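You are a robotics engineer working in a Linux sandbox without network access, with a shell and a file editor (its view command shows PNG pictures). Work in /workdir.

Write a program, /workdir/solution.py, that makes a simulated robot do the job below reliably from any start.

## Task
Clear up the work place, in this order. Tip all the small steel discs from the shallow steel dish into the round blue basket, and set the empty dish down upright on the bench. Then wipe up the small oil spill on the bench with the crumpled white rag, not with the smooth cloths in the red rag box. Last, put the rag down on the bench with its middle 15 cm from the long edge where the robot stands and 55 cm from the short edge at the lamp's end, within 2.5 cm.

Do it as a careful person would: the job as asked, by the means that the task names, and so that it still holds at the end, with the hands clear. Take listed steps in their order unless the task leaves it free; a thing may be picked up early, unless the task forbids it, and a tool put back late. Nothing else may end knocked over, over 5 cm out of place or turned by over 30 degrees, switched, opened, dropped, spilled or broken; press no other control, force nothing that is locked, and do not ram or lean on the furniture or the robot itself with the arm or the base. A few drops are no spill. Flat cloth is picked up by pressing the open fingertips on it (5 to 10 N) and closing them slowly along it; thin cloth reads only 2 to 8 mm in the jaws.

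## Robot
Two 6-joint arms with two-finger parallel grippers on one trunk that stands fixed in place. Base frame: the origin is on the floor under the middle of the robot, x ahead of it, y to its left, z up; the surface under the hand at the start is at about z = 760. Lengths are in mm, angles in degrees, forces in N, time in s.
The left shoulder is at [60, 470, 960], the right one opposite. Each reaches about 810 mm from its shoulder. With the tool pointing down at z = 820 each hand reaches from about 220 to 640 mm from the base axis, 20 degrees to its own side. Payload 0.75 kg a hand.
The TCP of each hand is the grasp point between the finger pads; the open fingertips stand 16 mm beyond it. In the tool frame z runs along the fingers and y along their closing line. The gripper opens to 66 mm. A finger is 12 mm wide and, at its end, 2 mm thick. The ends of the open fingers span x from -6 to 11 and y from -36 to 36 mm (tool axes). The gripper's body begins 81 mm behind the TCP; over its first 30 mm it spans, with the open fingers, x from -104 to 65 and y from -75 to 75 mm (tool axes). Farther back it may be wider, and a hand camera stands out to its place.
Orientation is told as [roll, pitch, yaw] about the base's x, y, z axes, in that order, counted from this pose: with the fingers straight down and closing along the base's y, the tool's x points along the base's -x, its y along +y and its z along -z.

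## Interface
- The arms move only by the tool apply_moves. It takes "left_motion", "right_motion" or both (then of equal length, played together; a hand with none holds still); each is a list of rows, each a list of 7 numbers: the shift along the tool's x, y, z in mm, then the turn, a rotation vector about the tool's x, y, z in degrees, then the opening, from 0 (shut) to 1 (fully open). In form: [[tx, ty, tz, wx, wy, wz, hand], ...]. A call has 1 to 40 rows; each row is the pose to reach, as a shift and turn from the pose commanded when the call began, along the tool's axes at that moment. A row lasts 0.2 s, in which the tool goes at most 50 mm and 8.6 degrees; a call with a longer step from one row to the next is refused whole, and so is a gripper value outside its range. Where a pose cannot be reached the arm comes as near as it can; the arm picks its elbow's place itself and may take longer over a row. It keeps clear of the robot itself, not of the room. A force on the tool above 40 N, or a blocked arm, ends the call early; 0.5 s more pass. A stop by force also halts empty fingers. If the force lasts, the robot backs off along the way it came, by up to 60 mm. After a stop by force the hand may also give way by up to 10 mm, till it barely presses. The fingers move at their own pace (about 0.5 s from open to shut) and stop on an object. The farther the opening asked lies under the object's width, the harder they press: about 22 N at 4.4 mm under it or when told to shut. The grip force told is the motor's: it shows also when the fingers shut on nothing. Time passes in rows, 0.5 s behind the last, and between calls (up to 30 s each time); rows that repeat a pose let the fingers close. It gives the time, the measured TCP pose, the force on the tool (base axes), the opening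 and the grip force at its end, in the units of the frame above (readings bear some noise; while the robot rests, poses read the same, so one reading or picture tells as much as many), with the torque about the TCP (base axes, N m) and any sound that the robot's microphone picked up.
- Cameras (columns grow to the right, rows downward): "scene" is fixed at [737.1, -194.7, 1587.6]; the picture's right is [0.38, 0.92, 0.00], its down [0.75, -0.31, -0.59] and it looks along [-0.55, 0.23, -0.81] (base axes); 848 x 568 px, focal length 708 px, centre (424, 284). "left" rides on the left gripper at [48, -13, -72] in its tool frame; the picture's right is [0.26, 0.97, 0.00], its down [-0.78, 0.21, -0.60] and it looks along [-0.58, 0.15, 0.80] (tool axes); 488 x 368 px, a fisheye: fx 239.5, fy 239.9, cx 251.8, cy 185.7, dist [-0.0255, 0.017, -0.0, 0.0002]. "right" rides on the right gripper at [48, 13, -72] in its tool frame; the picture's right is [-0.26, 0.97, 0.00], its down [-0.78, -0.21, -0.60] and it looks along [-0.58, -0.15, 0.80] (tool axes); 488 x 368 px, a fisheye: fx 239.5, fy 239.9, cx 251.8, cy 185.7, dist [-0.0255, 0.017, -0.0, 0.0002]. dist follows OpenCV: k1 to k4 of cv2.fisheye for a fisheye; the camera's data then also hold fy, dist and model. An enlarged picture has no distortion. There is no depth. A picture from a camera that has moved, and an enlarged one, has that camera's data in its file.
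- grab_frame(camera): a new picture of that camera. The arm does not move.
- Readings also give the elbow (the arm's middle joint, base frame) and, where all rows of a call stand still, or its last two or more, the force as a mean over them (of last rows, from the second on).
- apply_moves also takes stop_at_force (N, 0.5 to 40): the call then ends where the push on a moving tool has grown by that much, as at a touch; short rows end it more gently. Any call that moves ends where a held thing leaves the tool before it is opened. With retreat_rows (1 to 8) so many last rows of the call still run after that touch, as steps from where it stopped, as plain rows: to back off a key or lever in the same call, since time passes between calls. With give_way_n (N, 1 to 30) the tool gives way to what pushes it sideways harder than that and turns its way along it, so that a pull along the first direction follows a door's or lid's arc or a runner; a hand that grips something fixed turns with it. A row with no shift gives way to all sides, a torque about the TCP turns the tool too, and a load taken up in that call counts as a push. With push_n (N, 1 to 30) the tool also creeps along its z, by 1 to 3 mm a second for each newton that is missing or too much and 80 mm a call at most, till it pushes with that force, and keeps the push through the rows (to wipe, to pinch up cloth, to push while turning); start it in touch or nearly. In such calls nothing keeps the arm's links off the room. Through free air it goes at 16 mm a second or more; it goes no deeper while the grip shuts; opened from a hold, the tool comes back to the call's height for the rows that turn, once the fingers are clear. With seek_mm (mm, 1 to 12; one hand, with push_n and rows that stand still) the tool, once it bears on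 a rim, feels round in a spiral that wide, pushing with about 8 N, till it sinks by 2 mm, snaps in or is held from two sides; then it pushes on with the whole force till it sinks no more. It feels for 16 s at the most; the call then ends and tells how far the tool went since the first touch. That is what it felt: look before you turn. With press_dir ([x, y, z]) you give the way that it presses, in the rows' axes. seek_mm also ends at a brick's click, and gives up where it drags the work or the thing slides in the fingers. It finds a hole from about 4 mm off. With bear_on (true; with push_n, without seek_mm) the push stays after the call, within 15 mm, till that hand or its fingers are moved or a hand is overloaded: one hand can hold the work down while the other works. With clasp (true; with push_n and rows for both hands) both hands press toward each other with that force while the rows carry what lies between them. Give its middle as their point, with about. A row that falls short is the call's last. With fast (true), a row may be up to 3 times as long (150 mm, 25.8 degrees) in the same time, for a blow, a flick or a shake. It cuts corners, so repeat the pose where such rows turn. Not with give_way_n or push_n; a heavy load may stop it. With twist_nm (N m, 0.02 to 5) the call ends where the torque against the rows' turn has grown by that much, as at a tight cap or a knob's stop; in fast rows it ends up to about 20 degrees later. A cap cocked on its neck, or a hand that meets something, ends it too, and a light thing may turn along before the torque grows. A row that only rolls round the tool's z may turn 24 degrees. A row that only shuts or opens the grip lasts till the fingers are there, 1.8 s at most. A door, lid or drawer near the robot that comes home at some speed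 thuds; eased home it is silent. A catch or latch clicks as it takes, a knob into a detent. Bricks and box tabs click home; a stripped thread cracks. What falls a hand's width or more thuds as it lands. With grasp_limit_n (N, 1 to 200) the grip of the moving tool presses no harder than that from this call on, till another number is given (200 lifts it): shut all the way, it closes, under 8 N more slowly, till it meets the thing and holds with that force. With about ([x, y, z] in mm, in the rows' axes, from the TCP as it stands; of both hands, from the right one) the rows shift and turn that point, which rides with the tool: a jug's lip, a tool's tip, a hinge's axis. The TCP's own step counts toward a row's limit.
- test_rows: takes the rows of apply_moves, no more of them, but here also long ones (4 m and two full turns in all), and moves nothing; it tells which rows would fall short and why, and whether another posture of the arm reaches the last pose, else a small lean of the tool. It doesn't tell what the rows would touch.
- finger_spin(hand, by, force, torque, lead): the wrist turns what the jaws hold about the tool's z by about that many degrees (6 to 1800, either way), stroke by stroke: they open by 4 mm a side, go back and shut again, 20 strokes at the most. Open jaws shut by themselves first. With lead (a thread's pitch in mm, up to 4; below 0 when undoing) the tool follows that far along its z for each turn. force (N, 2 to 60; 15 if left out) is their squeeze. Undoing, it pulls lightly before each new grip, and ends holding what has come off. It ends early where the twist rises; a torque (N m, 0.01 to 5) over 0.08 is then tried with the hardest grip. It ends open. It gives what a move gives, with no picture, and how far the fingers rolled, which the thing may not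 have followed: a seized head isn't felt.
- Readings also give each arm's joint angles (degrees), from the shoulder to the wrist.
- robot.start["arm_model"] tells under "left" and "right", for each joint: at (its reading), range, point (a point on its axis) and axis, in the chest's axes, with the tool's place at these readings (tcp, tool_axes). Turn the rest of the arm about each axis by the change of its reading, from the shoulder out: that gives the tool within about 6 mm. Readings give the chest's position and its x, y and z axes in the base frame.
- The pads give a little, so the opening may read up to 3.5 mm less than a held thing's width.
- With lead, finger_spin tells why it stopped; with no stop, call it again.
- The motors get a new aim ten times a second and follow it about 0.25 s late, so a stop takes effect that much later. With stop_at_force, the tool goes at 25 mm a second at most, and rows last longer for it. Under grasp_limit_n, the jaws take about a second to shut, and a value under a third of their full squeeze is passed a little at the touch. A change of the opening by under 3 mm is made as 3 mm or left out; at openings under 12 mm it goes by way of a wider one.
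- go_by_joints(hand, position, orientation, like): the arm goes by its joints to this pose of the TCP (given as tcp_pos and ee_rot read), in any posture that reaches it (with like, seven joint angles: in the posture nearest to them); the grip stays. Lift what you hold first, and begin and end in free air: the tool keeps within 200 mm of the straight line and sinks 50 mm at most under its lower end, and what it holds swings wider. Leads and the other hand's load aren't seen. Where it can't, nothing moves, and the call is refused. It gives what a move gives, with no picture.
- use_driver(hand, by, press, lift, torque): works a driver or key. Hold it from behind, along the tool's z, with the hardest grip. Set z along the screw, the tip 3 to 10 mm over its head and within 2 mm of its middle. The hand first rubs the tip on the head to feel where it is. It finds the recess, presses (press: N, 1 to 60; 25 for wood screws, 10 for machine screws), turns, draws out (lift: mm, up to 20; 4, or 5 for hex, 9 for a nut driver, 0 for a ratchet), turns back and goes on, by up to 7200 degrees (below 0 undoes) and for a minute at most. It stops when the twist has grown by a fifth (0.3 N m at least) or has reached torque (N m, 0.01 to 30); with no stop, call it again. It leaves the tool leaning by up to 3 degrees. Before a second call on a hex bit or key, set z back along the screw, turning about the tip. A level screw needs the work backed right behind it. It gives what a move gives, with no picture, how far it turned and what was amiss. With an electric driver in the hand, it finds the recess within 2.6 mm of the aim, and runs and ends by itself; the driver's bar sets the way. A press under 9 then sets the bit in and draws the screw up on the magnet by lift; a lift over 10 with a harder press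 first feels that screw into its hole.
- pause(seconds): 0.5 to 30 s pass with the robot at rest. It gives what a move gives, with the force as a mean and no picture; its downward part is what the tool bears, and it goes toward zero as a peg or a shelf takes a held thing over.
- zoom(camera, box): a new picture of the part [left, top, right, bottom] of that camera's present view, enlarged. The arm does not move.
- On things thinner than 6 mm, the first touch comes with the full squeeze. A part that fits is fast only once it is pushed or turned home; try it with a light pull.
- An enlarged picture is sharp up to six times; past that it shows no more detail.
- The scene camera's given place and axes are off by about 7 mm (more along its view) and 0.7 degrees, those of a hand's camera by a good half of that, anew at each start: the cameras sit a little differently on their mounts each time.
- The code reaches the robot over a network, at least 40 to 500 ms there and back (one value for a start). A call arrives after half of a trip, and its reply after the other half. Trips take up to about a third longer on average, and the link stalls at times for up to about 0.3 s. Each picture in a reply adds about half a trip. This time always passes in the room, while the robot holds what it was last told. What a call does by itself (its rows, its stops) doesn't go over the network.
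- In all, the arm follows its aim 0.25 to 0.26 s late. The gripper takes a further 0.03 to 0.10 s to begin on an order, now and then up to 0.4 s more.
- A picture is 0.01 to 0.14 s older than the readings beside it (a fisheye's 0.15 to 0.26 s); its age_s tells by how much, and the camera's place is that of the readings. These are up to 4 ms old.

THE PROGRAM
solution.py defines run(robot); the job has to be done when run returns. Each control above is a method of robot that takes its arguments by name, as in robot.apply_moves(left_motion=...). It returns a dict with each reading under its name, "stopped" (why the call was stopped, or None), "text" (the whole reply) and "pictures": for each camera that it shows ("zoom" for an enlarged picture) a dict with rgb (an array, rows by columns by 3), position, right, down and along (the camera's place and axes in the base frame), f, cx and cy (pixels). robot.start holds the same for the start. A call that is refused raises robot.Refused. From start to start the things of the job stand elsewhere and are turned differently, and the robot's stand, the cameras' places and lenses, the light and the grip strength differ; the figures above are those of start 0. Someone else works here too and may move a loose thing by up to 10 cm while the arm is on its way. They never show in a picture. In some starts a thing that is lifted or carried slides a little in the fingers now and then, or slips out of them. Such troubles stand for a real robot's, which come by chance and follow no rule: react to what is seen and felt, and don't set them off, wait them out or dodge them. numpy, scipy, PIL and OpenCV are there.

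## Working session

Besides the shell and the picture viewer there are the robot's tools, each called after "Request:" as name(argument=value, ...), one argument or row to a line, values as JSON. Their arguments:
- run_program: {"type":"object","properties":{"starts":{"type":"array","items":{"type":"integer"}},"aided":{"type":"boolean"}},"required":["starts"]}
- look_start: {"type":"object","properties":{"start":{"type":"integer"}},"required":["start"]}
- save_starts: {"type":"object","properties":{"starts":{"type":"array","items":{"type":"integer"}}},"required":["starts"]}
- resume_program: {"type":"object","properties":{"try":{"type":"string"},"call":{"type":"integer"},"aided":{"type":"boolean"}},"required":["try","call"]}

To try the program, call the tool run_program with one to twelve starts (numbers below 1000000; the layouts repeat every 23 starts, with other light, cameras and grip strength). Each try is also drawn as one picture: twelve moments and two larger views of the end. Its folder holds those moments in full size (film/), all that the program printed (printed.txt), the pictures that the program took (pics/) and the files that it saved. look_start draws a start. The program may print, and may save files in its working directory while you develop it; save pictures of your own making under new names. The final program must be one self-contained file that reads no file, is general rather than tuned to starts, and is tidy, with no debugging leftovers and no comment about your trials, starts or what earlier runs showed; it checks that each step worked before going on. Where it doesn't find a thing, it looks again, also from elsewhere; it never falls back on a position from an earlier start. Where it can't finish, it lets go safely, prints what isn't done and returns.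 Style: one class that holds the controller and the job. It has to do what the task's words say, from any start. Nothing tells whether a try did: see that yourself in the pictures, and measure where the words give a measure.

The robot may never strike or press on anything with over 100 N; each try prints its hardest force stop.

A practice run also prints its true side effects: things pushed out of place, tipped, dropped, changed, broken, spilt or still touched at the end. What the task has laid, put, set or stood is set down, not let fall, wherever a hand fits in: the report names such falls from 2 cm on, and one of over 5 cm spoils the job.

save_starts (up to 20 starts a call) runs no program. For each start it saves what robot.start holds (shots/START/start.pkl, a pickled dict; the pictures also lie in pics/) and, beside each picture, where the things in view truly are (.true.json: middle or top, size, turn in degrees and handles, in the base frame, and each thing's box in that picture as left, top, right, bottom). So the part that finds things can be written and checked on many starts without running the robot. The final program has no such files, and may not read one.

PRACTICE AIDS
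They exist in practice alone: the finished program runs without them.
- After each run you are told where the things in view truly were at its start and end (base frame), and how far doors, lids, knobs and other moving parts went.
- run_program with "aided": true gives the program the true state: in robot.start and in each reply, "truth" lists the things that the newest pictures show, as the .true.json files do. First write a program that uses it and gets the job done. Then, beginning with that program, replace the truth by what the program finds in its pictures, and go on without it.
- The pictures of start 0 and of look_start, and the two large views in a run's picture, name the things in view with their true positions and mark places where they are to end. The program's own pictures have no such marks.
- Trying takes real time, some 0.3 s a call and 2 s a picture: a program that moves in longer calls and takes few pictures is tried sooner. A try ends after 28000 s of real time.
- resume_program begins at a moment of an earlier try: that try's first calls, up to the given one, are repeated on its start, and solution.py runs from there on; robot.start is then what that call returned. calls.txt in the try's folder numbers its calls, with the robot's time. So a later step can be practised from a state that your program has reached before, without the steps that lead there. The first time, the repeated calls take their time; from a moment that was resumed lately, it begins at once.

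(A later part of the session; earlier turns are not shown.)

View /workdir/dev/t2.png

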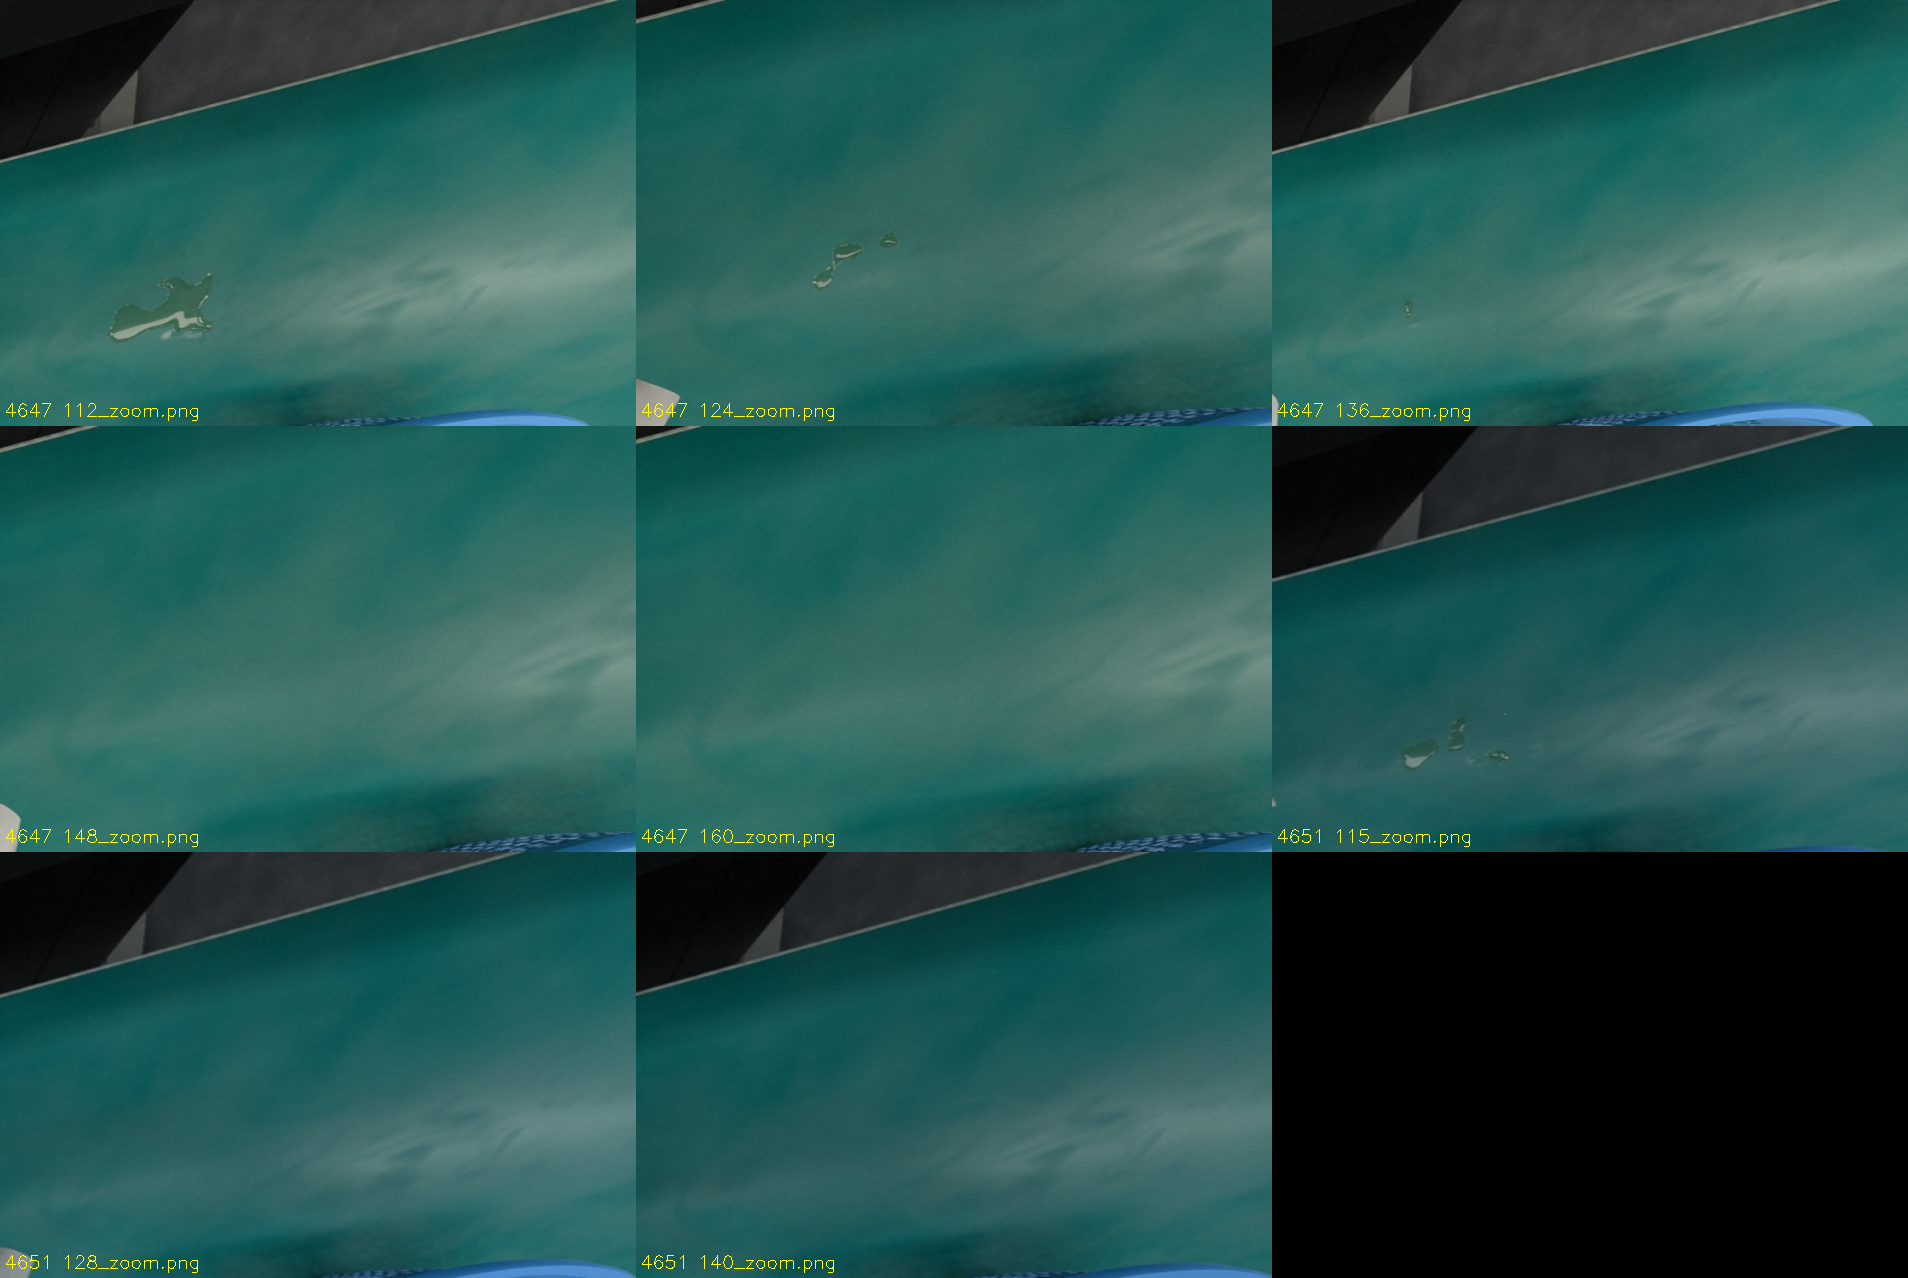

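```bash
cd /workdir; sed -n 1,330p solution.py
```

```text
"""Clear up the work place: tip the discs into the basket, wipe up the oil, lay the rag down.

The arms' readings are off by some degrees, so every picture also refines a filter that holds
the joint offsets, the camera mounts and the places of the bench's edges, the basket and the
dish. All poses below are true poses in that map; they become commands only when an arm moves.
Lengths are in mm, angles in degrees.
"""
from contextlib import suppress
from types import SimpleNamespace

import cv2
import numpy as np
from scipy.ndimage import map_coordinates
from scipy.spatial.transform import Rotation

UP = np.array([0.0, 0.0, 1.0])
FINGERS_DOWN = np.diag([-1.0, 1.0, -1.0])
FULL_OPENING = 66.0
TIP_LENGTH = 16.0                           # fingertips beyond the TCP
TIP_CORNER = np.array([7.3, 34.0, 16.0])    # corner of an open fingertip, as the hand camera sees it
JOINTS = [0, 1, 3, 4, 5, 6]                 # the readings that belong to real joints

BENCH_Z = 760.0
FLAT_Z = BENCH_Z + 20.0                     # top of cloth and paper
CLUTTER_Z = BENCH_Z + 70.0                  # top of the other things on the bench
PLATFORM_X, PLATFORM_Z = 200.0, 848.0       # front and top of the robot's own platform
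LAMP_REACH = 280.0                          # the strip along the short edge where a hand may meet the lamp
GOAL = (145.0, 548.0)                       # the rag's place, counted from where the bench's green ends
LARGEST_RAG = 24000.0                       # square millimetres
MOST_POURS = 4                              # of the dish over the basket
MOST_PASSES = 9                             # of the rag over the spill
MOST_FETCHES = 24                           # of discs from beside the basket
CELL = 2.0                                  # grid of the map
CELLS = np.dstack(np.mgrid[100:800:CELL, -600:800:CELL])
RIMS = {"dish": (55.0, BENCH_Z + 23.0), "basket": (82.0, BENCH_Z + 62.0)}    # radius, height

# Outlines of the hand (body, bracket, camera, wrist), its open fingers and the dish, in their own axes.
HAND = np.array([[x, y, z] for xs, ys, zs in (((-35, 35), (-75, 0, 75), (-81,)),
                                              ((-104, -70), (-25, 25), (-81, -111)),
                                              ((50, 78), (-35, 10), (-60, -95)),
                                              ((-40, 40), (-40, 40), (-205,)))
                 for x in xs for y in ys for z in zs], float)
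FINGERS = np.array([[x, y, z] for xs, ys, z in (((-18, 33), (-68, 0, 68), -42), ((0,), (-50, 0, 50), -12))
                    for x in xs for y in ys], float)
DISH = np.array([[radius * np.cos(angle), radius * np.sin(angle), z]
                 for angle in np.radians(range(0, 360, 30)) for radius, z in ((45, 0), (55, 23))])
DISH_FLARE = 25.0                           # lean of its wall
DISH_OPENING, DISH_RELEASE = 44.0, 28.0     # the jaws' gap on coming over the wall, and just before and after the grip
LOW_CARRY, HIGH_CARRY = 28.0, 105.0         # the dish's height over bare bench, and over the things on it
GENTLE_GRIP, FULL_GRIP = 12.0, 200.0        # newtons: for the filled dish and single discs; for all else
DISC_RADIUS = 10.0
DISC_OPENING = 36.0

# Layout of the filter's state. Each arm has joint offsets, a camera mount error and some play.
ARM_STATE = {"left": 0, "right": 18}
OFFSETS, MOUNT, PLAY = np.arange(6), np.arange(6, 12), np.arange(12, 18)
MAP_STATE = {"long": [36], "short": [37], "basket": [39, 40], "dish": [41, 42]}
SKEW = 38
PLAY_SPREAD = np.array([2.0, 2.0, 2.5, 0.3, 0.3, 0.2])
ARM_SPREAD = np.r_[1.2, 2.0, 2.5, 2.5, 3.5, 3.5, 3.5, 3.5, 5.0, 0.3, 0.3, 0.3, PLAY_SPREAD]
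UNKNOWN = 300.0


def turn(degrees):
    """Rotation matrix of a rotation vector."""
    return cv2.Rodrigues(np.radians(np.asarray(degrees, float)))[0]


def turn_of(axes):
    """Rotation vector of a rotation matrix."""
    return Rotation.from_matrix(axes).as_rotvec(degrees=True)


def frame(axes, origin):
    pose = np.eye(4)
    pose[:3, :3], pose[:3, 3] = axes, origin
    return pose


def place(pose, points):
    """Points given in the frame `pose`, told in the base frame."""
    return np.asarray(points, float) @ pose[:3, :3].T + pose[:3, 3]


def shifted(pose, by):
    return frame(pose[:3, :3], pose[:3, 3] + by)


def unit(vectors):
    return vectors / (np.linalg.norm(vectors, axis=-1, keepdims=True) + 1e-12)


def heading(degrees):
    return np.array([np.cos(np.radians(degrees)), np.sin(np.radians(degrees)), 0.0])


def ring(centre, radii, z):
    """Points on level circles, ten degrees apart."""
    return np.array([np.r_[centre, z] + radius * heading(angle) for radius in radii for angle in range(0, 360, 10)])


def tool_at(xy, z, yaw=0.0, pitch=0.0):
    """Pose of a tool that points down, leant back by `pitch` and then turned by `yaw`."""
    return frame(turn(UP * yaw) @ turn([0, pitch, 0]) @ FINGERS_DOWN, [xy[0], xy[1], z])


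def between(first, last, step, step_turn):
    """Evenly spaced poses that lead from `first` to `last`."""
    way, swing = last[:3, 3] - first[:3, 3], turn_of(last[:3, :3] @ first[:3, :3].T)
    count = int(np.ceil(max(np.linalg.norm(way) / step, np.linalg.norm(swing) / step_turn, 1)))
    return [frame(turn(swing * t) @ first[:3, :3], first[:3, 3] + way * t)
            for t in np.arange(1, count + 1) / count]


def dish_grip():
    """Pose of the tool, in the dish's axes, with its jaws flat on the flared wall."""
    axes = turn([0, DISH_FLARE, 0]) @ turn(UP * -90) @ FINGERS_DOWN
    height = DISH_RELEASE / 2 * np.sin(np.radians(DISH_FLARE))
    return frame(axes, [47.5, 0, height] - TIP_LENGTH * axes[:, 2])


def dish_at(xy, side, lift=0.0):
    """Pose of the upright dish whose gripped side faces the heading `side`."""
    return frame(turn(UP * side), [xy[0], xy[1], BENCH_Z + lift])


def lens_angle(angle, dist):
    square = angle * angle
    return angle * (1 + square * (dist[0] + square * (dist[1] + square * (dist[2] + square * dist[3]))))


def project(view, points):
    """Pixels at which a picture shows these points."""
    local = (np.asarray(points, float) - view.pose[:3, 3]) @ view.pose[:3, :3]
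    if view.dist is None:
        flat = local[..., :2] / np.maximum(local[..., 2:], 1e-3)
    else:
        aside = np.linalg.norm(local[..., :2], axis=-1, keepdims=True) + 1e-9
        flat = local[..., :2] / aside * lens_angle(np.arctan2(aside, local[..., 2:]), view.dist)
    return flat * view.focal + view.centre


def sight_lines(view, pixels):
    """Directions of these pixels in the camera's own axes."""
    flat = (np.asarray(pixels, float) - view.centre) / view.focal
    if view.dist is None:
        return unit(np.concatenate([flat, np.ones_like(flat[..., :1])], -1))
    bent = np.linalg.norm(flat, axis=-1, keepdims=True) + 1e-9
    angle = bent
    for _ in range(4):
        angle = angle * bent / lens_angle(angle, view.dist)
    return np.concatenate([flat / bent * np.sin(angle), np.cos(angle)], -1)


def on_level(camera, lines, z):
    """Where sight lines meet the level z; those that pass over it land far away."""
    rays = lines @ camera[:3, :3].T
    return camera[:2, 3] + rays[..., :2] * (camera[2, 3] - z) / np.maximum(-rays[..., 2:], 1e-3)


def edge_points(view, channel, z, least):
    """Sub-pixel edges of a channel, laid on the level z, with the direction in which it rises."""
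    smooth = cv2.GaussianBlur(channel, (0, 0), 1.0)
    slope = np.dstack([cv2.Sobel(smooth, -1, 1, 0), cv2.Sobel(smooth, -1, 0, 1)]) / 8
    size = np.linalg.norm(slope, axis=2)
    rows, cols = np.nonzero((size > least) & ~view.hidden)
    pixels, across, here = np.c_[cols, rows], unit(slope[rows, cols]), size[rows, cols]
    back, ahead = (map_coordinates(size, (pixels + s * across).T[::-1], order=1) for s in (-1, 1))
    peak = (here >= back) & (here > ahead)
    offset = 0.5 * (back - ahead)[peak] / (back - 2 * here + ahead)[peak]
    across = across[peak]
    pixels = pixels[peak] + 0.5 + offset[:, None] * across
    lines = sight_lines(view, pixels)
    points = on_level(view.pose, lines, z)
    step, along = (on_level(view.pose, sight_lines(view, pixels + d), z) - points
                   for d in (across, across[:, ::-1] * [-1, 1]))
    normals = unit(along[:, ::-1] * [-1, 1])
    grain = np.sum(step * normals, 1)
    steep = lines @ view.pose[2, :3] < -0.35
    return SimpleNamespace(lines=lines[steep], points=points[steep], grain=np.abs(grain)[steep],
                           normals=(normals * np.sign(grain)[:, None])[steep], z=z)


def some_of(edges, chosen, most=30):
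    index = np.flatnonzero(chosen)
    index = index[np.argsort(np.arctan2(*(edges.points[index] - edges.points[index].mean(0) + 1e-3).T))]
    index = index[np.linspace(0, len(index) - 1, min(most, len(index))).astype(int)]
    return SimpleNamespace(lines=edges.lines[index], points=edges.points[index],
                           grain=edges.grain[index], z=edges.z)


def circles(edges, radius):
    """Circles of about this radius whose edges rise inward: (share of the round seen, centre, edges)."""
    votes = edges.points + radius * edges.normals
    counts, xs, ys = np.histogram2d(*votes.T, bins=[np.arange(100, 900, 4), np.arange(-700, 900, 4)],
                                    weights=np.minimum(edges.grain, 3))
    counts = cv2.GaussianBlur(counts, (0, 0), 1.2)
    found = []
    for _ in range(5):
        row, col = np.unravel_index(counts.argmax(), counts.shape)
        cv2.circle(counts, (int(col), int(row)), 10, 0, -1)
        centre, size = np.array([xs[row], ys[col]]) + 2.0, radius
        for gate in (9, 6, 4, 2.5, 2, 2):
            inward = unit(centre - edges.points)
            off = np.linalg.norm(centre - edges.points, axis=1) - size
            on = (np.abs(off) < gate) & (np.sum(inward * edges.normals, 1) > 0.96)
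            system = np.r_[np.c_[-inward[on], np.ones(on.sum())], np.eye(3) * 0.3]
            change = np.linalg.lstsq(system, np.r_[off[on], 0, 0, 0.3 * (radius - size)], rcond=None)[0]
            centre, size = centre + change[:2], size + change[2]
        sectors, members = np.unique(np.degrees(np.arctan2(*inward[on].T)) // 10, return_counts=True)
        share = np.sum(members * np.median(edges.grain[on]) > 0.08 * radius) / 36 if on.any() else 0
        if share > 0.3 and abs(size / radius - 1) < 0.08:
            found.append((share, centre, some_of(edges, on)))
    return sorted(found, key=lambda circle: -circle[0])


def border(edges, inward, top):
    """The straight edge that has all of the bench's `top` on its side `inward` (an angle), or None."""
    facing = edges.normals @ heading(inward)[:2] > 0.95
    best, most = None, 30
    for angle in inward + np.arange(-9, 9.1, 0.5):
        normal = heading(angle)[:2]
        depth = edges.points @ normal
        near = facing & (np.abs(depth - np.percentile(top @ normal, 0.1)) < 20)
        for level in np.unique(np.round(depth[near] / 2) * 2):
            on = near & (np.abs(depth - level) < 1 + 0.5 * edges.grain)
            if on.sum() > most and np.ptp(edges.points[on] @ heading(angle + 90)[:2]) > 120:
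                best, most = on, on.sum()
    return None if best is None else some_of(edges, best)


def colours(rgb):
    """Masks of the bench's green, the basket's blue and of white or grey."""
    red, green, blue = cv2.GaussianBlur(rgb.astype(np.float32), (0, 0), 0.8).transpose(2, 0, 1)
    return SimpleNamespace(
        bench=(green - red > 0.2 * green + 8) & (np.abs(blue - green) < 0.45 * (green - red)),
        blue=(blue - green > 0.17 * blue + 5) & (blue - red > 0.3 * blue),
        white=(red > 80) & (np.abs(green - red) < 0.19 * green) & (np.abs(blue - green) < 0.2 * green))


def cell_of(points):
    """Row and column of the map's cell at each point."""
    cells = ((np.asarray(points)[..., :2] - CELLS[0, 0]) / CELL).astype(int)
    return tuple(cells.clip(0, np.array(CELLS.shape[:2]) - 1).T)


def disc(radius):
    """A round kernel on the map's cells."""
    size = 2 * round(radius / CELL) + 1
    return cv2.getStructuringElement(cv2.MORPH_ELLIPSE, (size, size))


def grown(mask, by):
    return cv2.dilate(mask.astype(np.uint8), disc(by)) > 0


def opened(mask, by):
    return cv2.morphologyEx(mask.astype(np.uint8), cv2.MORPH_OPEN, disc(by)) > 0


def closed(mask, by):
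    return cv2.morphologyEx(mask.astype(np.uint8), cv2.MORPH_CLOSE, disc(by)) > 0


def depth_in(mask):
    """For each cell, the distance to the nearest cell outside the mask."""
    return cv2.distanceTransform(mask.astype(np.uint8), cv2.DIST_L2, 5) * CELL


def patches(mask, cores, reach, bench, shown):
    """Share a mask out among the cores within `reach`, and tell what borders on each part."""
    if not cores.any():
        return
    apart, nearest = cv2.distanceTransformWithLabels((~cores).astype(np.uint8), cv2.DIST_L2, 5)
    for label in np.unique(nearest):
        cells = mask & (nearest == label) & (apart * CELL <= reach)
        if cells.any():
            fringe = grown(cells, 8) & ~grown(cells, 4)
            yield SimpleNamespace(points=CELLS[cells], centre=CELLS[cells].mean(0), area=cells.sum() * CELL ** 2,
                                  on_bench=(bench & shown)[fringe].mean(), cut=1 - shown[fringe].mean())


def dark_spots(rgb):
    """By what share each pixel is darker than its surroundings on all sides; lines and edges do not count."""
    light = cv2.GaussianBlur(rgb.max(2).astype(np.float32), (0, 0), 1.2) + 1
    offsets = np.dstack(np.mgrid[-11:12, -11:12])
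    bars = [(np.abs(offsets @ heading(angle)[:2]) < 0.6).astype(np.uint8) for angle in range(0, 180, 15)]
    return 1 - light / np.min([cv2.morphologyEx(light, cv2.MORPH_CLOSE, bar) for bar in bars], axis=0)


def discs_among(points):
    """The middles of the discs that these cells show; those that lie most by themselves come first."""
    apart = np.linalg.norm(points[:, None] - points, axis=2)
    fit = np.sum((apart < DISC_RADIUS) - 0.2 * (apart < 2 * DISC_RADIUS), axis=1)
    return [points[i] for i in np.argsort(-fit) if fit[i] == fit[apart[i] < DISC_RADIUS].max()]


def under_fingertips(points, pose):
    """How many of these cells lie where the fingertips come down beside a disc."""
    tips = place(pose, [[0, side * DISC_OPENING / 2, TIP_LENGTH] for side in (-1, 1)])[:, :2]
    return np.sum(np.linalg.norm(points[:, None] - tips, axis=2) < 7)


class ClearUp:
    def __init__(self, robot):
        self.robot = robot
        self.mishaps = (RuntimeError, ValueError, IndexError, cv2.error, robot.Refused)
        self.reading = robot.start
        self.model = robot.start["arm_model"]
        self.chest = np.array(robot.start["chest position"], float)
        self.aim = {hand: self.read_pose(hand) for hand in ARM_STATE}
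        self.opening = {hand: 1.0 for hand in ARM_STATE}
        self.last_look = dict(self.aim)
        self.mount_known = set()
        self.mapped = set()
        self.tops = np.full(CELLS.shape[:2], CLUTTER_Z)
        self.holding = {hand: None for hand in ARM_STATE}
        self.paper = np.zeros(CELLS.shape[:2], bool)
        self.trail = []
        self.undone = set()
        self.spill = self.rag = None
        self.pours = self.passes = self.fetches = 0
        self.rag_laid = False
        self.state = np.zeros(43)
        self.cover = np.diag(np.r_[ARM_SPREAD, ARM_SPREAD, UNKNOWN, UNKNOWN, 3.0, [UNKNOWN] * 4] ** 2)
        for hand in ARM_STATE:
            self.assume_small_tip_error(hand)

    # Kinematics
```

```bash
cd /workdir; sed -n 590,1246p solution.py | head -c 29000
```

```text
            share, shown = self.from_above(view, colour, BENCH_Z)
            self.tops[shown & (share > 0.5) & (self.tops > top)] = top
        return view

    def look(self, hand, names=("basket", "dish", "long", "short"), at_rest=False):
        if not at_rest:
            self.call("pause", seconds=0.5)
        return self.take_in(hand, self.robot.grab_frame(camera=hand)["pictures"][hand], names)

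    def enlarged(self, view, xy, radius):
        """An enlarged picture, with an exposure of its own, of a place that the latest view shows."""
        pixels = project(view, ring(xy, [radius], BENCH_Z))
        box = np.r_[pixels.min(0), pixels.max(0)].clip(0, np.tile(view.rgb.shape[1::-1], 2))
        reply = self.robot.zoom(camera=view.hand, box=box.astype(int).tolist())
        return self.view_of(view.hand, reply["pictures"]["zoom"])

    def shows_discs(self, view, points, contrast):
        """Whether the small dark holes that discs have show on these cells."""
        close = self.enlarged(view, points.mean(0), 65)
        spots = cv2.dilate(dark_spots(close.rgb), np.ones((7, 7), np.uint8))
        return bool(np.any(self.sample(close, spots, np.insert(points, 2, BENCH_Z + 5, axis=1)) > contrast))

    def stray_discs(self, view):
        """Patches of one or some discs on what has been bare bench."""
        return [patch for patch in self.white_things(view, BENCH_Z + 2, 12)
                if 120 < patch.area < 4000 and patch.on_bench > 0.4 and patch.cut < 0.3
                and self.inside("basket", patch.centre) < 25 and self.inside("long", patch.centre) > 0
                and np.linalg.norm(patch.centre - view.pose[:2, 3]) < 280
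                and np.mean(self.tops[cell_of(patch.points)] == BENCH_Z) > 0.8
                and self.shows_discs(view, patch.points, 0.45)]

    def white_things(self, view, z, thinnest, known=False):
        """White patches, parted wherever they are thinner than `thinnest`; `known` cells count as bench."""
        white, shown = self.from_above(view, view.colours.white, z)
        bench = (self.from_above(view, view.colours.bench, z)[0] > 0.5) | known
        at_rim = CELLS + (view.pose[:2, 3] - CELLS) * (RIMS["dish"][1] - z) / (view.pose[2, 3] - z)
        beside_dish = np.maximum(self.inside("dish", CELLS), self.inside("dish", at_rim)) < -6
        white = (white > 0.5) & shown & beside_dish & (self.inside("long", CELLS) > -25)
        white = closed(white, 4) & np.logical_not(known)
        return list(patches(white, depth_in(white) >= thinnest / 2, 1.1 * thinnest, bench, shown))

    def rag_in(self, view, near=None):
        """The rag: a white patch on the bench that is smaller than a sheet of paper.

        Near the place where it was, it may also be bunched up or lie partly on paper that was seen before.
        """
        searches = [(40, False, 7000, 0.7), (64, False, 7000, 0.7)]
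        if near is not None:
            searches.append((16, grown(self.paper, 8), 2000, 0.5))
        for thinnest, known, least, bare in searches:
            things = self.white_things(view, BENCH_Z + 8, thinnest, known)
            found = [patch for patch in things if least < patch.area < LARGEST_RAG and patch.on_bench > bare
                     and (near is None or np.linalg.norm(patch.centre - near) < 150)]
            if found:
                for patch in things:
                    self.paper[cell_of(patch.points)] |= patch.area > LARGEST_RAG and known is False
                return max(found, key=lambda patch: patch.area * patch.on_bench ** 2)
        return None

    def oil_in(self, view, speck=2.0):
        """Patches that are yellower than the bench and wider than specks, and the cells that could be judged."""
        light, shown = self.from_above(view, (view.rgb / 255.0) ** 2.2, BENCH_Z)
        bench = (self.from_above(view, view.colours.bench, BENCH_Z)[0] > 0.5) & shown
        white = self.from_above(view, view.colours.white, BENCH_Z)[0] > 0.5
        if bench.sum() < 500:
            return [], bench
        red, green, blue = cv2.GaussianBlur(light, (0, 0), 0.8).transpose(2, 0, 1)
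        usual = np.median((green - red)[bench])
        yellow = (green - blue - np.median((green - blue)[bench]) / usual * (green - red)) / usual
        shown &= ~grown(opened(white, 14), 12) & (self.inside("basket", CELLS) < 0) & (self.inside("long", CELLS) > 8)
        oil = shown & (yellow > 0.12) & (green + blue - 2 * red < 1.75 * usual)
        return [patch for patch in patches(oil, grown(opened(oil, speck), 4), 2, bench | white, shown)
                if patch.on_bench > 0.6], shown

    def room(self, level):
        """For each cell, how far it lies outside all things that rise above a level; the dish does not count."""
        free = closed(self.tops <= level, 4) | (self.inside("dish", CELLS) > -10)
        free &= (self.inside("basket", CELLS) < -2) & (CELLS[..., 0] > PLATFORM_X)
        return depth_in(free) - depth_in(~free)

    @staticmethod
    def clearance(room, points):
        """How far points stay from the things on the bench and from the robot's platform."""
        above = points[:, 2] - np.where(points[:, 0] < PLATFORM_X + 10, PLATFORM_Z, CLUTTER_Z)
        return np.maximum(room[cell_of(points)], above).min()

    def goal(self):
        inward = np.array([heading(self.state[SKEW] + angle)[:2] for angle in (0, -90)])
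        return np.linalg.solve(inward, np.r_[self.where("long"), self.where("short")] + GOAL)

    def free_spot(self, near, radius, allowed=True):
        """The nearest place with bare bench all round it, or else the roomiest one near by."""
        room = np.minimum(self.room(BENCH_Z), self.inside("long", CELLS) + 5)
        cost = np.linalg.norm(CELLS - near, axis=2) + 8 * np.maximum(radius - room, 0) + np.where(allowed, 0, 1e3)
        return CELLS[np.unravel_index(cost.argmin(), cost.shape)]

    # Moving

    def call(self, control, **arguments):
        self.reading = getattr(self.robot, control)(**arguments)
        return not self.reading["stopped"]

    def holds(self, hand):
        return self.opening[hand] == 0 and 0.8 < self.reading[hand + "_width"] < 30

    def travel(self, hand, pose):
        """Go by the joints, with an empty hand, to a pose in free air; tells whether it is in reach."""
        joints = self.joints_for(hand, pose)
        if joints is None:
            return False
        self.rise(hand, 125)
        aim = self.forward(hand, joints)[0]
        angles = Rotation.from_matrix(aim[:3, :3] @ FINGERS_DOWN).as_euler("xyz", degrees=True)
        if not self.call("go_by_joints", hand=hand, position=aim[:3, 3].tolist(), orientation=angles.tolist(),
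                         like=np.insert(joints, 2, 0).tolist()):
            self.aim[hand] = self.read_pose(hand)
            raise RuntimeError(f"the {hand} arm was stopped on its way")
        self.aim[hand] = aim
        return True

    def play(self, hand, aims, openings=None, **options):
        """Send commanded poses as rows. With push_n, the rows go on at the height that the push has found."""
        openings = [self.opening[hand]] * len(aims) if openings is None else openings
        start = self.aim[hand]
        for first in range(0, len(aims), 40):
            rows = []
            for aim, opening in zip(aims[first:first + 40], openings[first:]):
                step = np.linalg.inv(start) @ aim
                rows.append([*step[:3, 3].tolist(), *turn_of(step[:3, :3]).tolist(), float(opening)])
            done = self.call("apply_moves", **{hand + "_motion": rows}, **options)
            start, self.aim[hand], self.opening[hand] = aim, aim, opening
            if not done:
                self.aim[hand] = self.read_pose(hand)
                if self.reading[hand + "_width"] > 30:
                    self.opening[hand] = min(self.reading[hand + "_width"] / FULL_OPENING, 0.98)
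                raise RuntimeError(self.reading["stopped"])
            if "push_n" in options:
                self.aim[hand] = shifted(aim, UP * (self.read_pose(hand)[2, 3] - aim[2, 3]))

    def aims_along(self, hand, poses, step, step_turn=6.0):
        """The commands that lead the tool on straight lines through these poses."""
        aims, joints, last = [self.aim[hand]], self.read_joints(hand), self.tool(hand)
        for pose in poses:
            path = self.joint_path(hand, between(last, pose, 40, 8), joints)
            if path is None:
                raise RuntimeError(f"the {hand} arm cannot reach that far")
            joints, last = path[-1], pose
            aims += between(aims[-1], self.forward(hand, joints)[0], step, step_turn)
        return aims[1:]

    def move(self, hand, poses, step=30.0, step_turn=6.0, opening=None, **options):
        aims = self.aims_along(hand, poses, step, step_turn)
        self.play(hand, aims, None if opening is None else [opening] * len(aims), **options)

    def nudge(self, hand, by, step=10.0):
        """Shift the command, whatever the soft joints have made of it so far."""
        self.play(hand, between(self.aim[hand], shifted(self.aim[hand], by), step, 6))

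    def rise(self, hand, height):
        """Go straight up, if the tool is lower than this over the bench."""
        short = BENCH_Z + height - self.aim[hand][2, 3]
        if short > 10:
            self.nudge(hand, UP * short, 25)

    def centre_over(self, hand, xy, within):
        """Make up for the joints' give until the tool is over a place."""
        for _ in range(3):
            miss = xy - self.tool(hand)[:2, 3]
            if np.linalg.norm(miss) < within:
                break
            self.nudge(hand, np.r_[miss, 0])

    def press(self, hand, force, aims=None, openings=None):
        """Bear down on the bench, standing still or along these commands."""
        aims = aims or [self.aim[hand]] * (6 if openings is None else len(openings))
        self.play(hand, aims, openings, push_n=force, press_dir=(-self.aim[hand][2, :3]).tolist())

    def set_jaws(self, hand, opening, rows=3):
        openings = [*np.linspace(self.opening[hand], opening, rows + 1)[1:], opening]
        self.play(hand, [self.aim[hand]] * len(openings), openings, grasp_limit_n=FULL_GRIP)

    def close_along_bench(self, hand, force):
        """Shut the fingers slowly while they bear down, and go on when a fold escapes them on the way."""
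        for tries_left in range(6, -1, -1):
            opening = self.reading[hand + "_width"] / FULL_OPENING
            try:
                return self.press(hand, force, openings=np.r_[np.arange(opening, 0, -1 / 12)[1:], 0, 0, 0, 0])
            except RuntimeError as error:
                if "left the tool" not in str(error) or not tries_left:
                    raise

    def park(self, hand):
        self.travel(hand, tool_at((300, 330 if hand == "left" else -330), BENCH_Z + 290))

    def facing(self, hand, xy, height, pitch, swing=0.0):
        """Pose of a tool over a place, turned by `swing` from facing away from its shoulder."""
        away = xy - self.shoulder(hand)[:2]
        return tool_at(xy, BENCH_Z + height, np.degrees(np.arctan2(away[1], away[0])) + swing, pitch)

    def lack_of_room(self, room, pose):
        """By how much the open hand comes too near to things in this pose."""
        return max(3 - self.clearance(room, place(pose, np.r_[HAND, FINGERS])), 0)

    def reaching(self, hand, xy, spare, hindrance=lambda pose: 0):
        """The easiest pose with both fingertips on a place, the hand clear of things and reach to spare, or None."""
        outward, room = unit(xy - self.shoulder(hand)[:2]), self.room(FLAT_Z)
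        poses = []
        for pitch in (0, -8, 10, -16, 20, -24, -32):
            for swing in (0, 30, -30, 60, -60, 90, -90):
                axes = self.facing(hand, xy, 0, pitch, swing)[:3, :3]
                lowest_corner = [np.clip(-pitch, -4, 9), 0, TIP_LENGTH]
                pose = frame(axes, np.r_[xy, BENCH_Z] - axes @ lowest_corner)
                poses.append((10 * self.lack_of_room(room, pose) + hindrance(pose) + abs(pitch) + abs(swing) / 6, pose))
        poses.sort(key=lambda option: option[0])
        for cost, pose in poses:
            if cost < poses[0][0] + 60 and all(self.at_ease(hand, shifted(pose, [*outward * spare, up]))
                                               for up in (0, 120)):
                return pose
        return None

    def hand_for(self, xy, hands=("left", "right"), spare=20.0):
        """The first of these hands that reaches a place, and its pose there."""
        for hand in hands:
            pose = self.reaching(hand, xy, spare)
            if pose is not None:
                return hand, pose
        raise RuntimeError("a thing lies out of reach")

    # Searching

    def look_down_on(self, hand, xy, height=220.0, swing=0.0):
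        """Look at a place so that it shows just over the gap between the open fingers."""
        side = -1 if hand == "left" else 1
        for pitch in (0, -10, -20, -30):
            pose = self.facing(hand, xy, height, pitch, swing)
            camera, line = place(pose, [48, 13 * side, -72]), pose[:3, :3] @ [-0.3, -0.1 * side, 1]
            foot = camera[:2] + line[:2] * (BENCH_Z - camera[2]) / line[2]
            if self.travel(hand, shifted(pose, [*(xy - foot), 0])):
                break
        return self.look(hand)

    def views_round(self, hand, xy, height=220.0):
        """Looks at a place: first from above, then from all round it."""
        yield self.look_down_on(hand, xy, height)
        yield self.look_down_on(hand, xy, 270, 40)
        for angle in (0, 90, -90, 180):
            aside = xy + 110 * heading(angle)[:2]
            yield self.look_down_on(hand, aside.clip([PLATFORM_X + 60, -480], [600, 480]), 240)

    def find(self, name, height=220.0):
        """A picture from above that shows the dish or the basket."""
        for view in self.views_round("left", self.where(name), height):
            if name in view.seen:
                return view
        raise RuntimeError(f"the {name} was not found")

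    def find_rag(self, hand):
        """The rag, seen whole, near the place where it was last."""
        for view in self.views_round(hand, self.rag):
            rag = self.rag_in(view, self.rag)
            if rag is not None and (rag.cut > 0.1 or np.linalg.norm(rag.centre - self.rag) > 50):
                rag = self.rag_in(self.look_down_on(hand, rag.centre, 240), rag.centre)
            if rag is not None and rag.cut < 0.3:
                self.rag = rag.centre
                return rag
        raise RuntimeError("the rag was not found")

    def survey(self):
        """Map the bench's edges, the dish and the basket, and learn both arms' errors on the way."""
        self.park("right")
        edge = self.where("long")[0] if "long" in self.mapped else PLATFORM_X
        stations = ((150, 400, 270, 70, 0), (130, 380, 200, 10, 15), (140, 170, 190, -55, 10), (120, 170, 220, 0, 15),
                    (190, 440, 230, 100, 0), (90, 450, 200, 60, -10), (150, 20, 250, -45, 10), (230, 260, 250, 0, 20))
        for count, (x, y, height, yaw, pitch) in enumerate(stations, 1):
            self.travel("left", tool_at((edge + x, y), BENCH_Z + height, yaw, pitch))
            self.look("left")
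            if count >= 4 and self.mapped == set(MAP_STATE):
                break
        else:
            raise RuntimeError("not found: " + ", ".join(sorted(set(MAP_STATE) - self.mapped)))
        self.park("left")
        self.note_spill_and_rag(self.look_down_on("right", self.where("basket") - [70, 70]))
        self.park("right")

    # The dish and its discs

    def grip_side(self, xy, liked):
        """The heading of that side of a dish at xy where the hand has most room."""
        room, scores = self.room(FLAT_Z), {}
        for side in range(-30, 211, 15):
            pose = dish_at(xy, side) @ dish_grip()
            outline = np.r_[HAND, FINGERS - np.sign(FINGERS) * [0, (FULL_OPENING - DISH_OPENING) / 2, 0]]
            if all(self.at_ease("left", shifted(pose, UP * up)) for up in (0, 130)):
                scores[side] = min(self.clearance(room, place(pose, outline)), 25) - abs(side - liked) / 30
        if not scores:
            raise RuntimeError("the dish is out of reach")
        return max(scores, key=scores.get)

    def grasp_dish(self):
        """Take the dish by its wall, after a last look from close by."""
        for _ in range(4):
            centre = self.where("dish")
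            side = self.grip_side(centre, 150)
            hover = dish_at(centre, side) @ dish_grip() @ frame(np.eye(3), [0, 0, -48])
            self.travel("left", shifted(hover, UP * 80))
            self.move("left", [hover], step=15, opening=DISH_OPENING / FULL_OPENING)
            if "dish" not in self.look("left", ("basket", "dish", "long")).seen:
                self.find("dish")
            elif np.linalg.norm(self.where("dish") - centre) < 12:
                break
        else:
            raise RuntimeError("the dish was not found from close by")
        target = (dish_at(self.where("dish"), side) @ dish_grip())[:3, 3]
        self.nudge("left", target + 10 * UP - self.tool("left")[:3, 3], step=8)
        self.centre_over("left", target[:2], 6)
        self.set_jaws("left", DISH_RELEASE / FULL_OPENING, 2)
        self.press("left", 2)
        self.set_jaws("left", 0, 4)
        if not self.holds("left"):
            raise RuntimeError("the fingers missed the dish")
        self.holding["left"] = "dish"
        self.tops[self.inside("dish", CELLS) > -10] = BENCH_Z
        return side

    def pour_poses(self, lip_side, toward):
        """Tool poses that tilt the dish over its lip at `lip_side`, as low over the basket as is safe."""
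        poses, lip = [], RIMS["dish"][0] * heading(lip_side) + UP * (RIMS["dish"][1] - BENCH_Z)
        for tilt in range(32, 121, 4):
            axes = turn(np.cross(UP, heading(toward)) * tilt) @ turn(UP * (toward - lip_side))
            dish = frame(axes, np.r_[self.where("basket"), 0] - 22 * heading(toward) * min(tilt / 90, 1) - axes @ lip)
            tool = dish @ dish_grip()
            poses.append(shifted(tool, UP * max(CLUTTER_Z + 15 - place(tool, HAND)[:, 2].min(),
                                                RIMS["basket"][1] + 22 - place(dish, DISH)[:, 2].min())))
        return poses

    def plan_pour(self, start):
        for lip_side in (-135, -120, -105, -90):
            for toward in (40, 50, 60, 70, 80, 30):
                poses = self.pour_poses(lip_side, toward)
                way = between(start, shifted(poses[0], UP * 20), 40, 8) + poses
                if self.joint_path("left", way + [shifted(pose, UP * 30) for pose in poses[::-1]], None):
                    return poses
        raise RuntimeError("the basket is out of reach")

    def watch_basket(self):
        """Set the right hand's camera where it sees the basket beside the pouring hand, else look with the left."""
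        for x, y, yaw in ((-20, -290, 78), (30, -250, 95), (-70, -300, 60)):
            self.travel("right", tool_at(self.where("basket") + [x, y], BENCH_Z + 240, yaw))
            if "basket" in self.look("right", ("basket", "long")).seen:
                return
        self.find("basket")

    def pour(self, side):
        """Lift the held dish, tip it over the basket, and bring it back the same way to just over the bench."""
        home, basket = self.where("dish"), self.where("basket")
        raised = dish_at(home, side, HIGH_CARRY) @ dish_grip()
        poses = self.plan_pour(raised)
        way = [raised, shifted(poses[0], UP * 20), poses[3]]
        self.move("left", way, step=22, step_turn=7, grasp_limit_n=GENTLE_GRIP)
        self.trail.append(home)
        self.look("right", ("basket",), at_rest=True)
        if np.linalg.norm(self.where("basket") - basket) > 12:
            raise RuntimeError("the basket was moved")
        self.move("left", poses[5:12:2] + poses[12:], step=20, step_turn=8.4)
        self.pours += 1
        back = [shifted(pose, UP * 25) for pose in poses[-3::-2]]
        self.move("left", back + [raised, dish_at(home, side, LOW_CARRY) @ dish_grip()], step=30, step_turn=8.4)

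    def dish_spot(self):
        """A free place for the dish that is out of the rag's way."""
        return self.free_spot(self.goal() + [80, 165], 75, np.linalg.norm(CELLS - self.goal(), axis=2) > 170)

    def set_dish_down(self, spot):
        """Carry the held dish to a spot, low where the way is free, and let go of it on the bench."""
        dish = self.tool("left") @ np.linalg.inv(dish_grip())
        here, side = dish[:2, 3], np.degrees(np.arctan2(dish[1, 0], dish[0, 0]))
        end_side = self.grip_side(spot, (side + 90) % 360 - 90)
        free = self.room(BENCH_Z)[cell_of(np.linspace(here, spot, 20))].min() > RIMS["dish"][0]
        lift = LOW_CARRY if free and dish[2, 3] < BENCH_Z + 2 * LOW_CARRY else HIGH_CARRY
        stages = [dish_at(here, side, lift), dish_at(spot, end_side, lift), dish_at(spot, end_side, 10)]
        self.move("left", [stage @ dish_grip() for stage in stages], step=30, step_turn=7)
        self.press("left", 2)
        if not self.holds("left"):
            raise RuntimeError("the dish has left the fingers")
        self.set_jaws("left", DISH_RELEASE / FULL_OPENING)
        self.holding["left"] = None
        self.relocate("dish", spot)
        away = shifted(self.aim["left"], -60 * self.aim["left"][:3, 2] + 10 * UP)
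        self.play("left", between(self.aim["left"], away, 12, 6) + between(away, shifted(away, UP * 70), 25, 6))
        self.set_jaws("left", 1, 1)

    def discs_in_dish(self):
        """Look for discs in the dish, anew while the fingers hide some of it."""
        for _ in range(3):
            view = self.find("dish", 170)
            inner = self.inside("dish", CELLS) > 7
            if self.from_above(view, view.hidden, BENCH_Z)[1][inner].all():
                break
        return self.shows_discs(view, CELLS[inner], 0.23)

    def empty_dish(self):
        """Pour until the dish stands empty and upright at its spot."""
        for _ in range(MOST_POURS + 2):
            full = self.discs_in_dish() or not self.pours
            if full and self.pours >= MOST_POURS:
                self.undone.add("tip out a disc that stays in the dish")
                full = False
            if not full and np.linalg.norm(self.where("dish") - self.dish_spot()) < 50:
                return
            if full:
                self.watch_basket()
            side = self.grasp_dish()
            if full:
                self.pour(side)
            self.set_dish_down(self.dish_spot())
        raise RuntimeError("the dish does not stay on its spot")

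    def disc_grip(self, hand, cells):
        """The pose for one of the discs among these cells that the hand can get at, or None."""
        room = self.room(FLAT_Z)
        for middle in discs_among(cells):
            pose = self.reaching(hand, middle, 0, lambda pose: under_fingertips(cells, pose))
            if pose is not None and not self.lack_of_room(room, pose):
                return pose
        return None

    def fetch_disc(self, xy):
        """Go for one of the discs that a close look shows round a place; tells whether there was one."""
        if self.inside("short", xy) < LAMP_REACH:
            self.undone.add("put in a disc that lies under the lamp")
            return False
        hand, pose = self.hand_for(xy)
        self.park("right" if hand == "left" else "left")
        self.travel(hand, shifted(pose, UP * 130))
        self.move(hand, [shifted(pose, UP * 75)], step=15)
        heaps = [patch.points for patch in self.stray_discs(self.look(hand, ("basket", "long")))
                 if np.linalg.norm(patch.centre - xy) < 50]
        if not heaps:
            return False
        pose = self.disc_grip(hand, np.concatenate(heaps))
        self.fetches += 1
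        if pose is None or self.fetches > MOST_FETCHES:
            self.undone.add("put in a disc that the fingers cannot get at")
            return False
        hover = pose @ frame(np.eye(3), [0, 0, -70])
        self.move(hand, [hover, shifted(pose, UP * 8)], step=10, opening=DISC_OPENING / FULL_OPENING,
                  grasp_limit_n=GENTLE_GRIP)
        self.centre_over(hand, pose[:2, 3], 3)
        self.press(hand, 4)
        self.holding[hand] = "disc"
        self.close_along_bench(hand, 4)
        self.nudge(hand, hover[:3, 3] - pose[:3, 3], 15)
        self.let_go(hand)
        return True

    def lay_disc_in(self, hand):
        """Let go of the held disc just over the basket's floor."""
        poses = [self.facing(hand, self.where("basket"), 42, pitch) for pitch in (0, -8, -16, -24)]
        low = next((pose for pose in poses if self.at_ease(hand, shifted(pose, UP * 100))), poses[-1])
        self.rise(hand, 135)
        self.move(hand, [shifted(low, UP * 90), low], step=20)
        self.set_jaws(hand, DISC_OPENING / FULL_OPENING)
        self.rise(hand, 135)

    def gather_discs(self):
        """Look along the dish's way and round the basket for discs that fell beside it, and put them in."""
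        self.park("right")
        for xy in [*self.trail, self.where("basket") + [-110, -20], self.where("basket")]:
            for patch in self.stray_discs(self.look_down_on("left", xy)):
                while self.fetch_disc(patch.centre):
                    pass

    # The rag

    def note_spill_and_rag(self, view):
        """Keep the places of the spill and the rag where a picture shows them whole."""
        spills = [patch for patch in self.oil_in(view)[0] if patch.area > 400 and patch.cut < 0.05
                  and np.linalg.norm(patch.centre - view.pose[:2, 3]) < 280]
        if spills:
            self.spill = max(spills, key=lambda patch: patch.area)
        rag = self.rag_in(view)
        if rag is not None:
            self.rag = rag.centre

    def find_spill(self):
        """Look over the right of the bench for the spill and the rag."""
        edge = self.where("long")[0]
        stations = ((150, -100, 190, 45, 5), (130, -130, 190, 0, 18), (120, -30, 220, 20, 12), (140, -230, 230, 0, 12),
                    (200, -120, 250, 70, 10))
        for count, (x, y, height, yaw, pitch) in enumerate(stations, 1):
            self.travel("right", tool_at((edge + x, y), BENCH_Z + height, yaw, pitch))
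            self.note_spill_and_rag(self.look("right", ("basket", "long")))
            if count >= 2 and self.spill is not None and self.rag is not None:
                return
        raise RuntimeError("the spill was not found" if self.spill is None else "the rag was not found")

    def pinch_rag(self, hand):
        """Press the open fingertips on the rag's middle, close them slowly and lift."""
        for least in (0.7, 0.45, 0.2):
            pose = self.hand_for(self.rag, [hand])[1]
            self.move(hand, [shifted(pose, UP * 54)], step=35)
            view = self.look(hand)
            if np.mean(np.r_[0, self.sample(view, view.colours.white, ring(self.rag, [8, 16], BENCH_Z + 8))]) > least:
                break
            self.find_rag(hand)
        else:
            raise RuntimeError("the rag was not found from close by")
        self.move(hand, [shifted(pose, UP * 10)], step=10)
        self.press(hand, 6)
        self.holding[hand], self.rag_laid = "rag", False
        self.close_along_bench(hand, 7)
        self.nudge(hand, UP * 125, 20)
        if not self.holds(hand):
            raise RuntimeError("the fingers missed the rag")

    def lay_rag(self, hand, xy):
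        """Lower the held rag onto a place and let go of it there."""
        pose = self.hand_for(xy, [hand])[1]
        self.rise(hand, 130)
        self.move(hand, [shifted(pose, UP * 114)], step=25)
        self.move(hand, [shifted(pose, UP * 8)], step=15)
        self.centre_over(hand, pose[:2, 3], 6)
        if not self.holds(hand):
            raise RuntimeError("the rag has left the fingers")
        self.set_jaws(hand, 1)
        self.holding[hand], self.rag, self.rag_laid = None, xy, True
        self.rise(hand, 135)

    def wipe(self, oil, margin=14.0):
        """Rub the held rag to and fro over these points in close lanes, from the other side at each pass."""
        outward = unit(oil.mean(0) - self.shoulder("right")[:2])
        pose = self.hand_for(oil.mean(0), ["right"], np.max((oil - oil.mean(0)) @ outward) + 2 * margin)[1]
        across = unit(pose[:2, 1])
        along = np.array([across[1], -across[0]]) * (1 if self.passes % 2 else -1)
        depth, width = (oil - oil.mean(0)) @ along, (oil - oil.mean(0)) @ across
        corners = []
        for lane, level in enumerate(np.arange(depth.min() - margin / 2, depth.max() + margin + 3, 6.0)):
            near = width[np.abs(depth - level) <= np.abs(depth - level).min() + margin]
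            ends = [near.min() - margin, near.max() + margin][::1 if lane % 2 else -1]
            co
```

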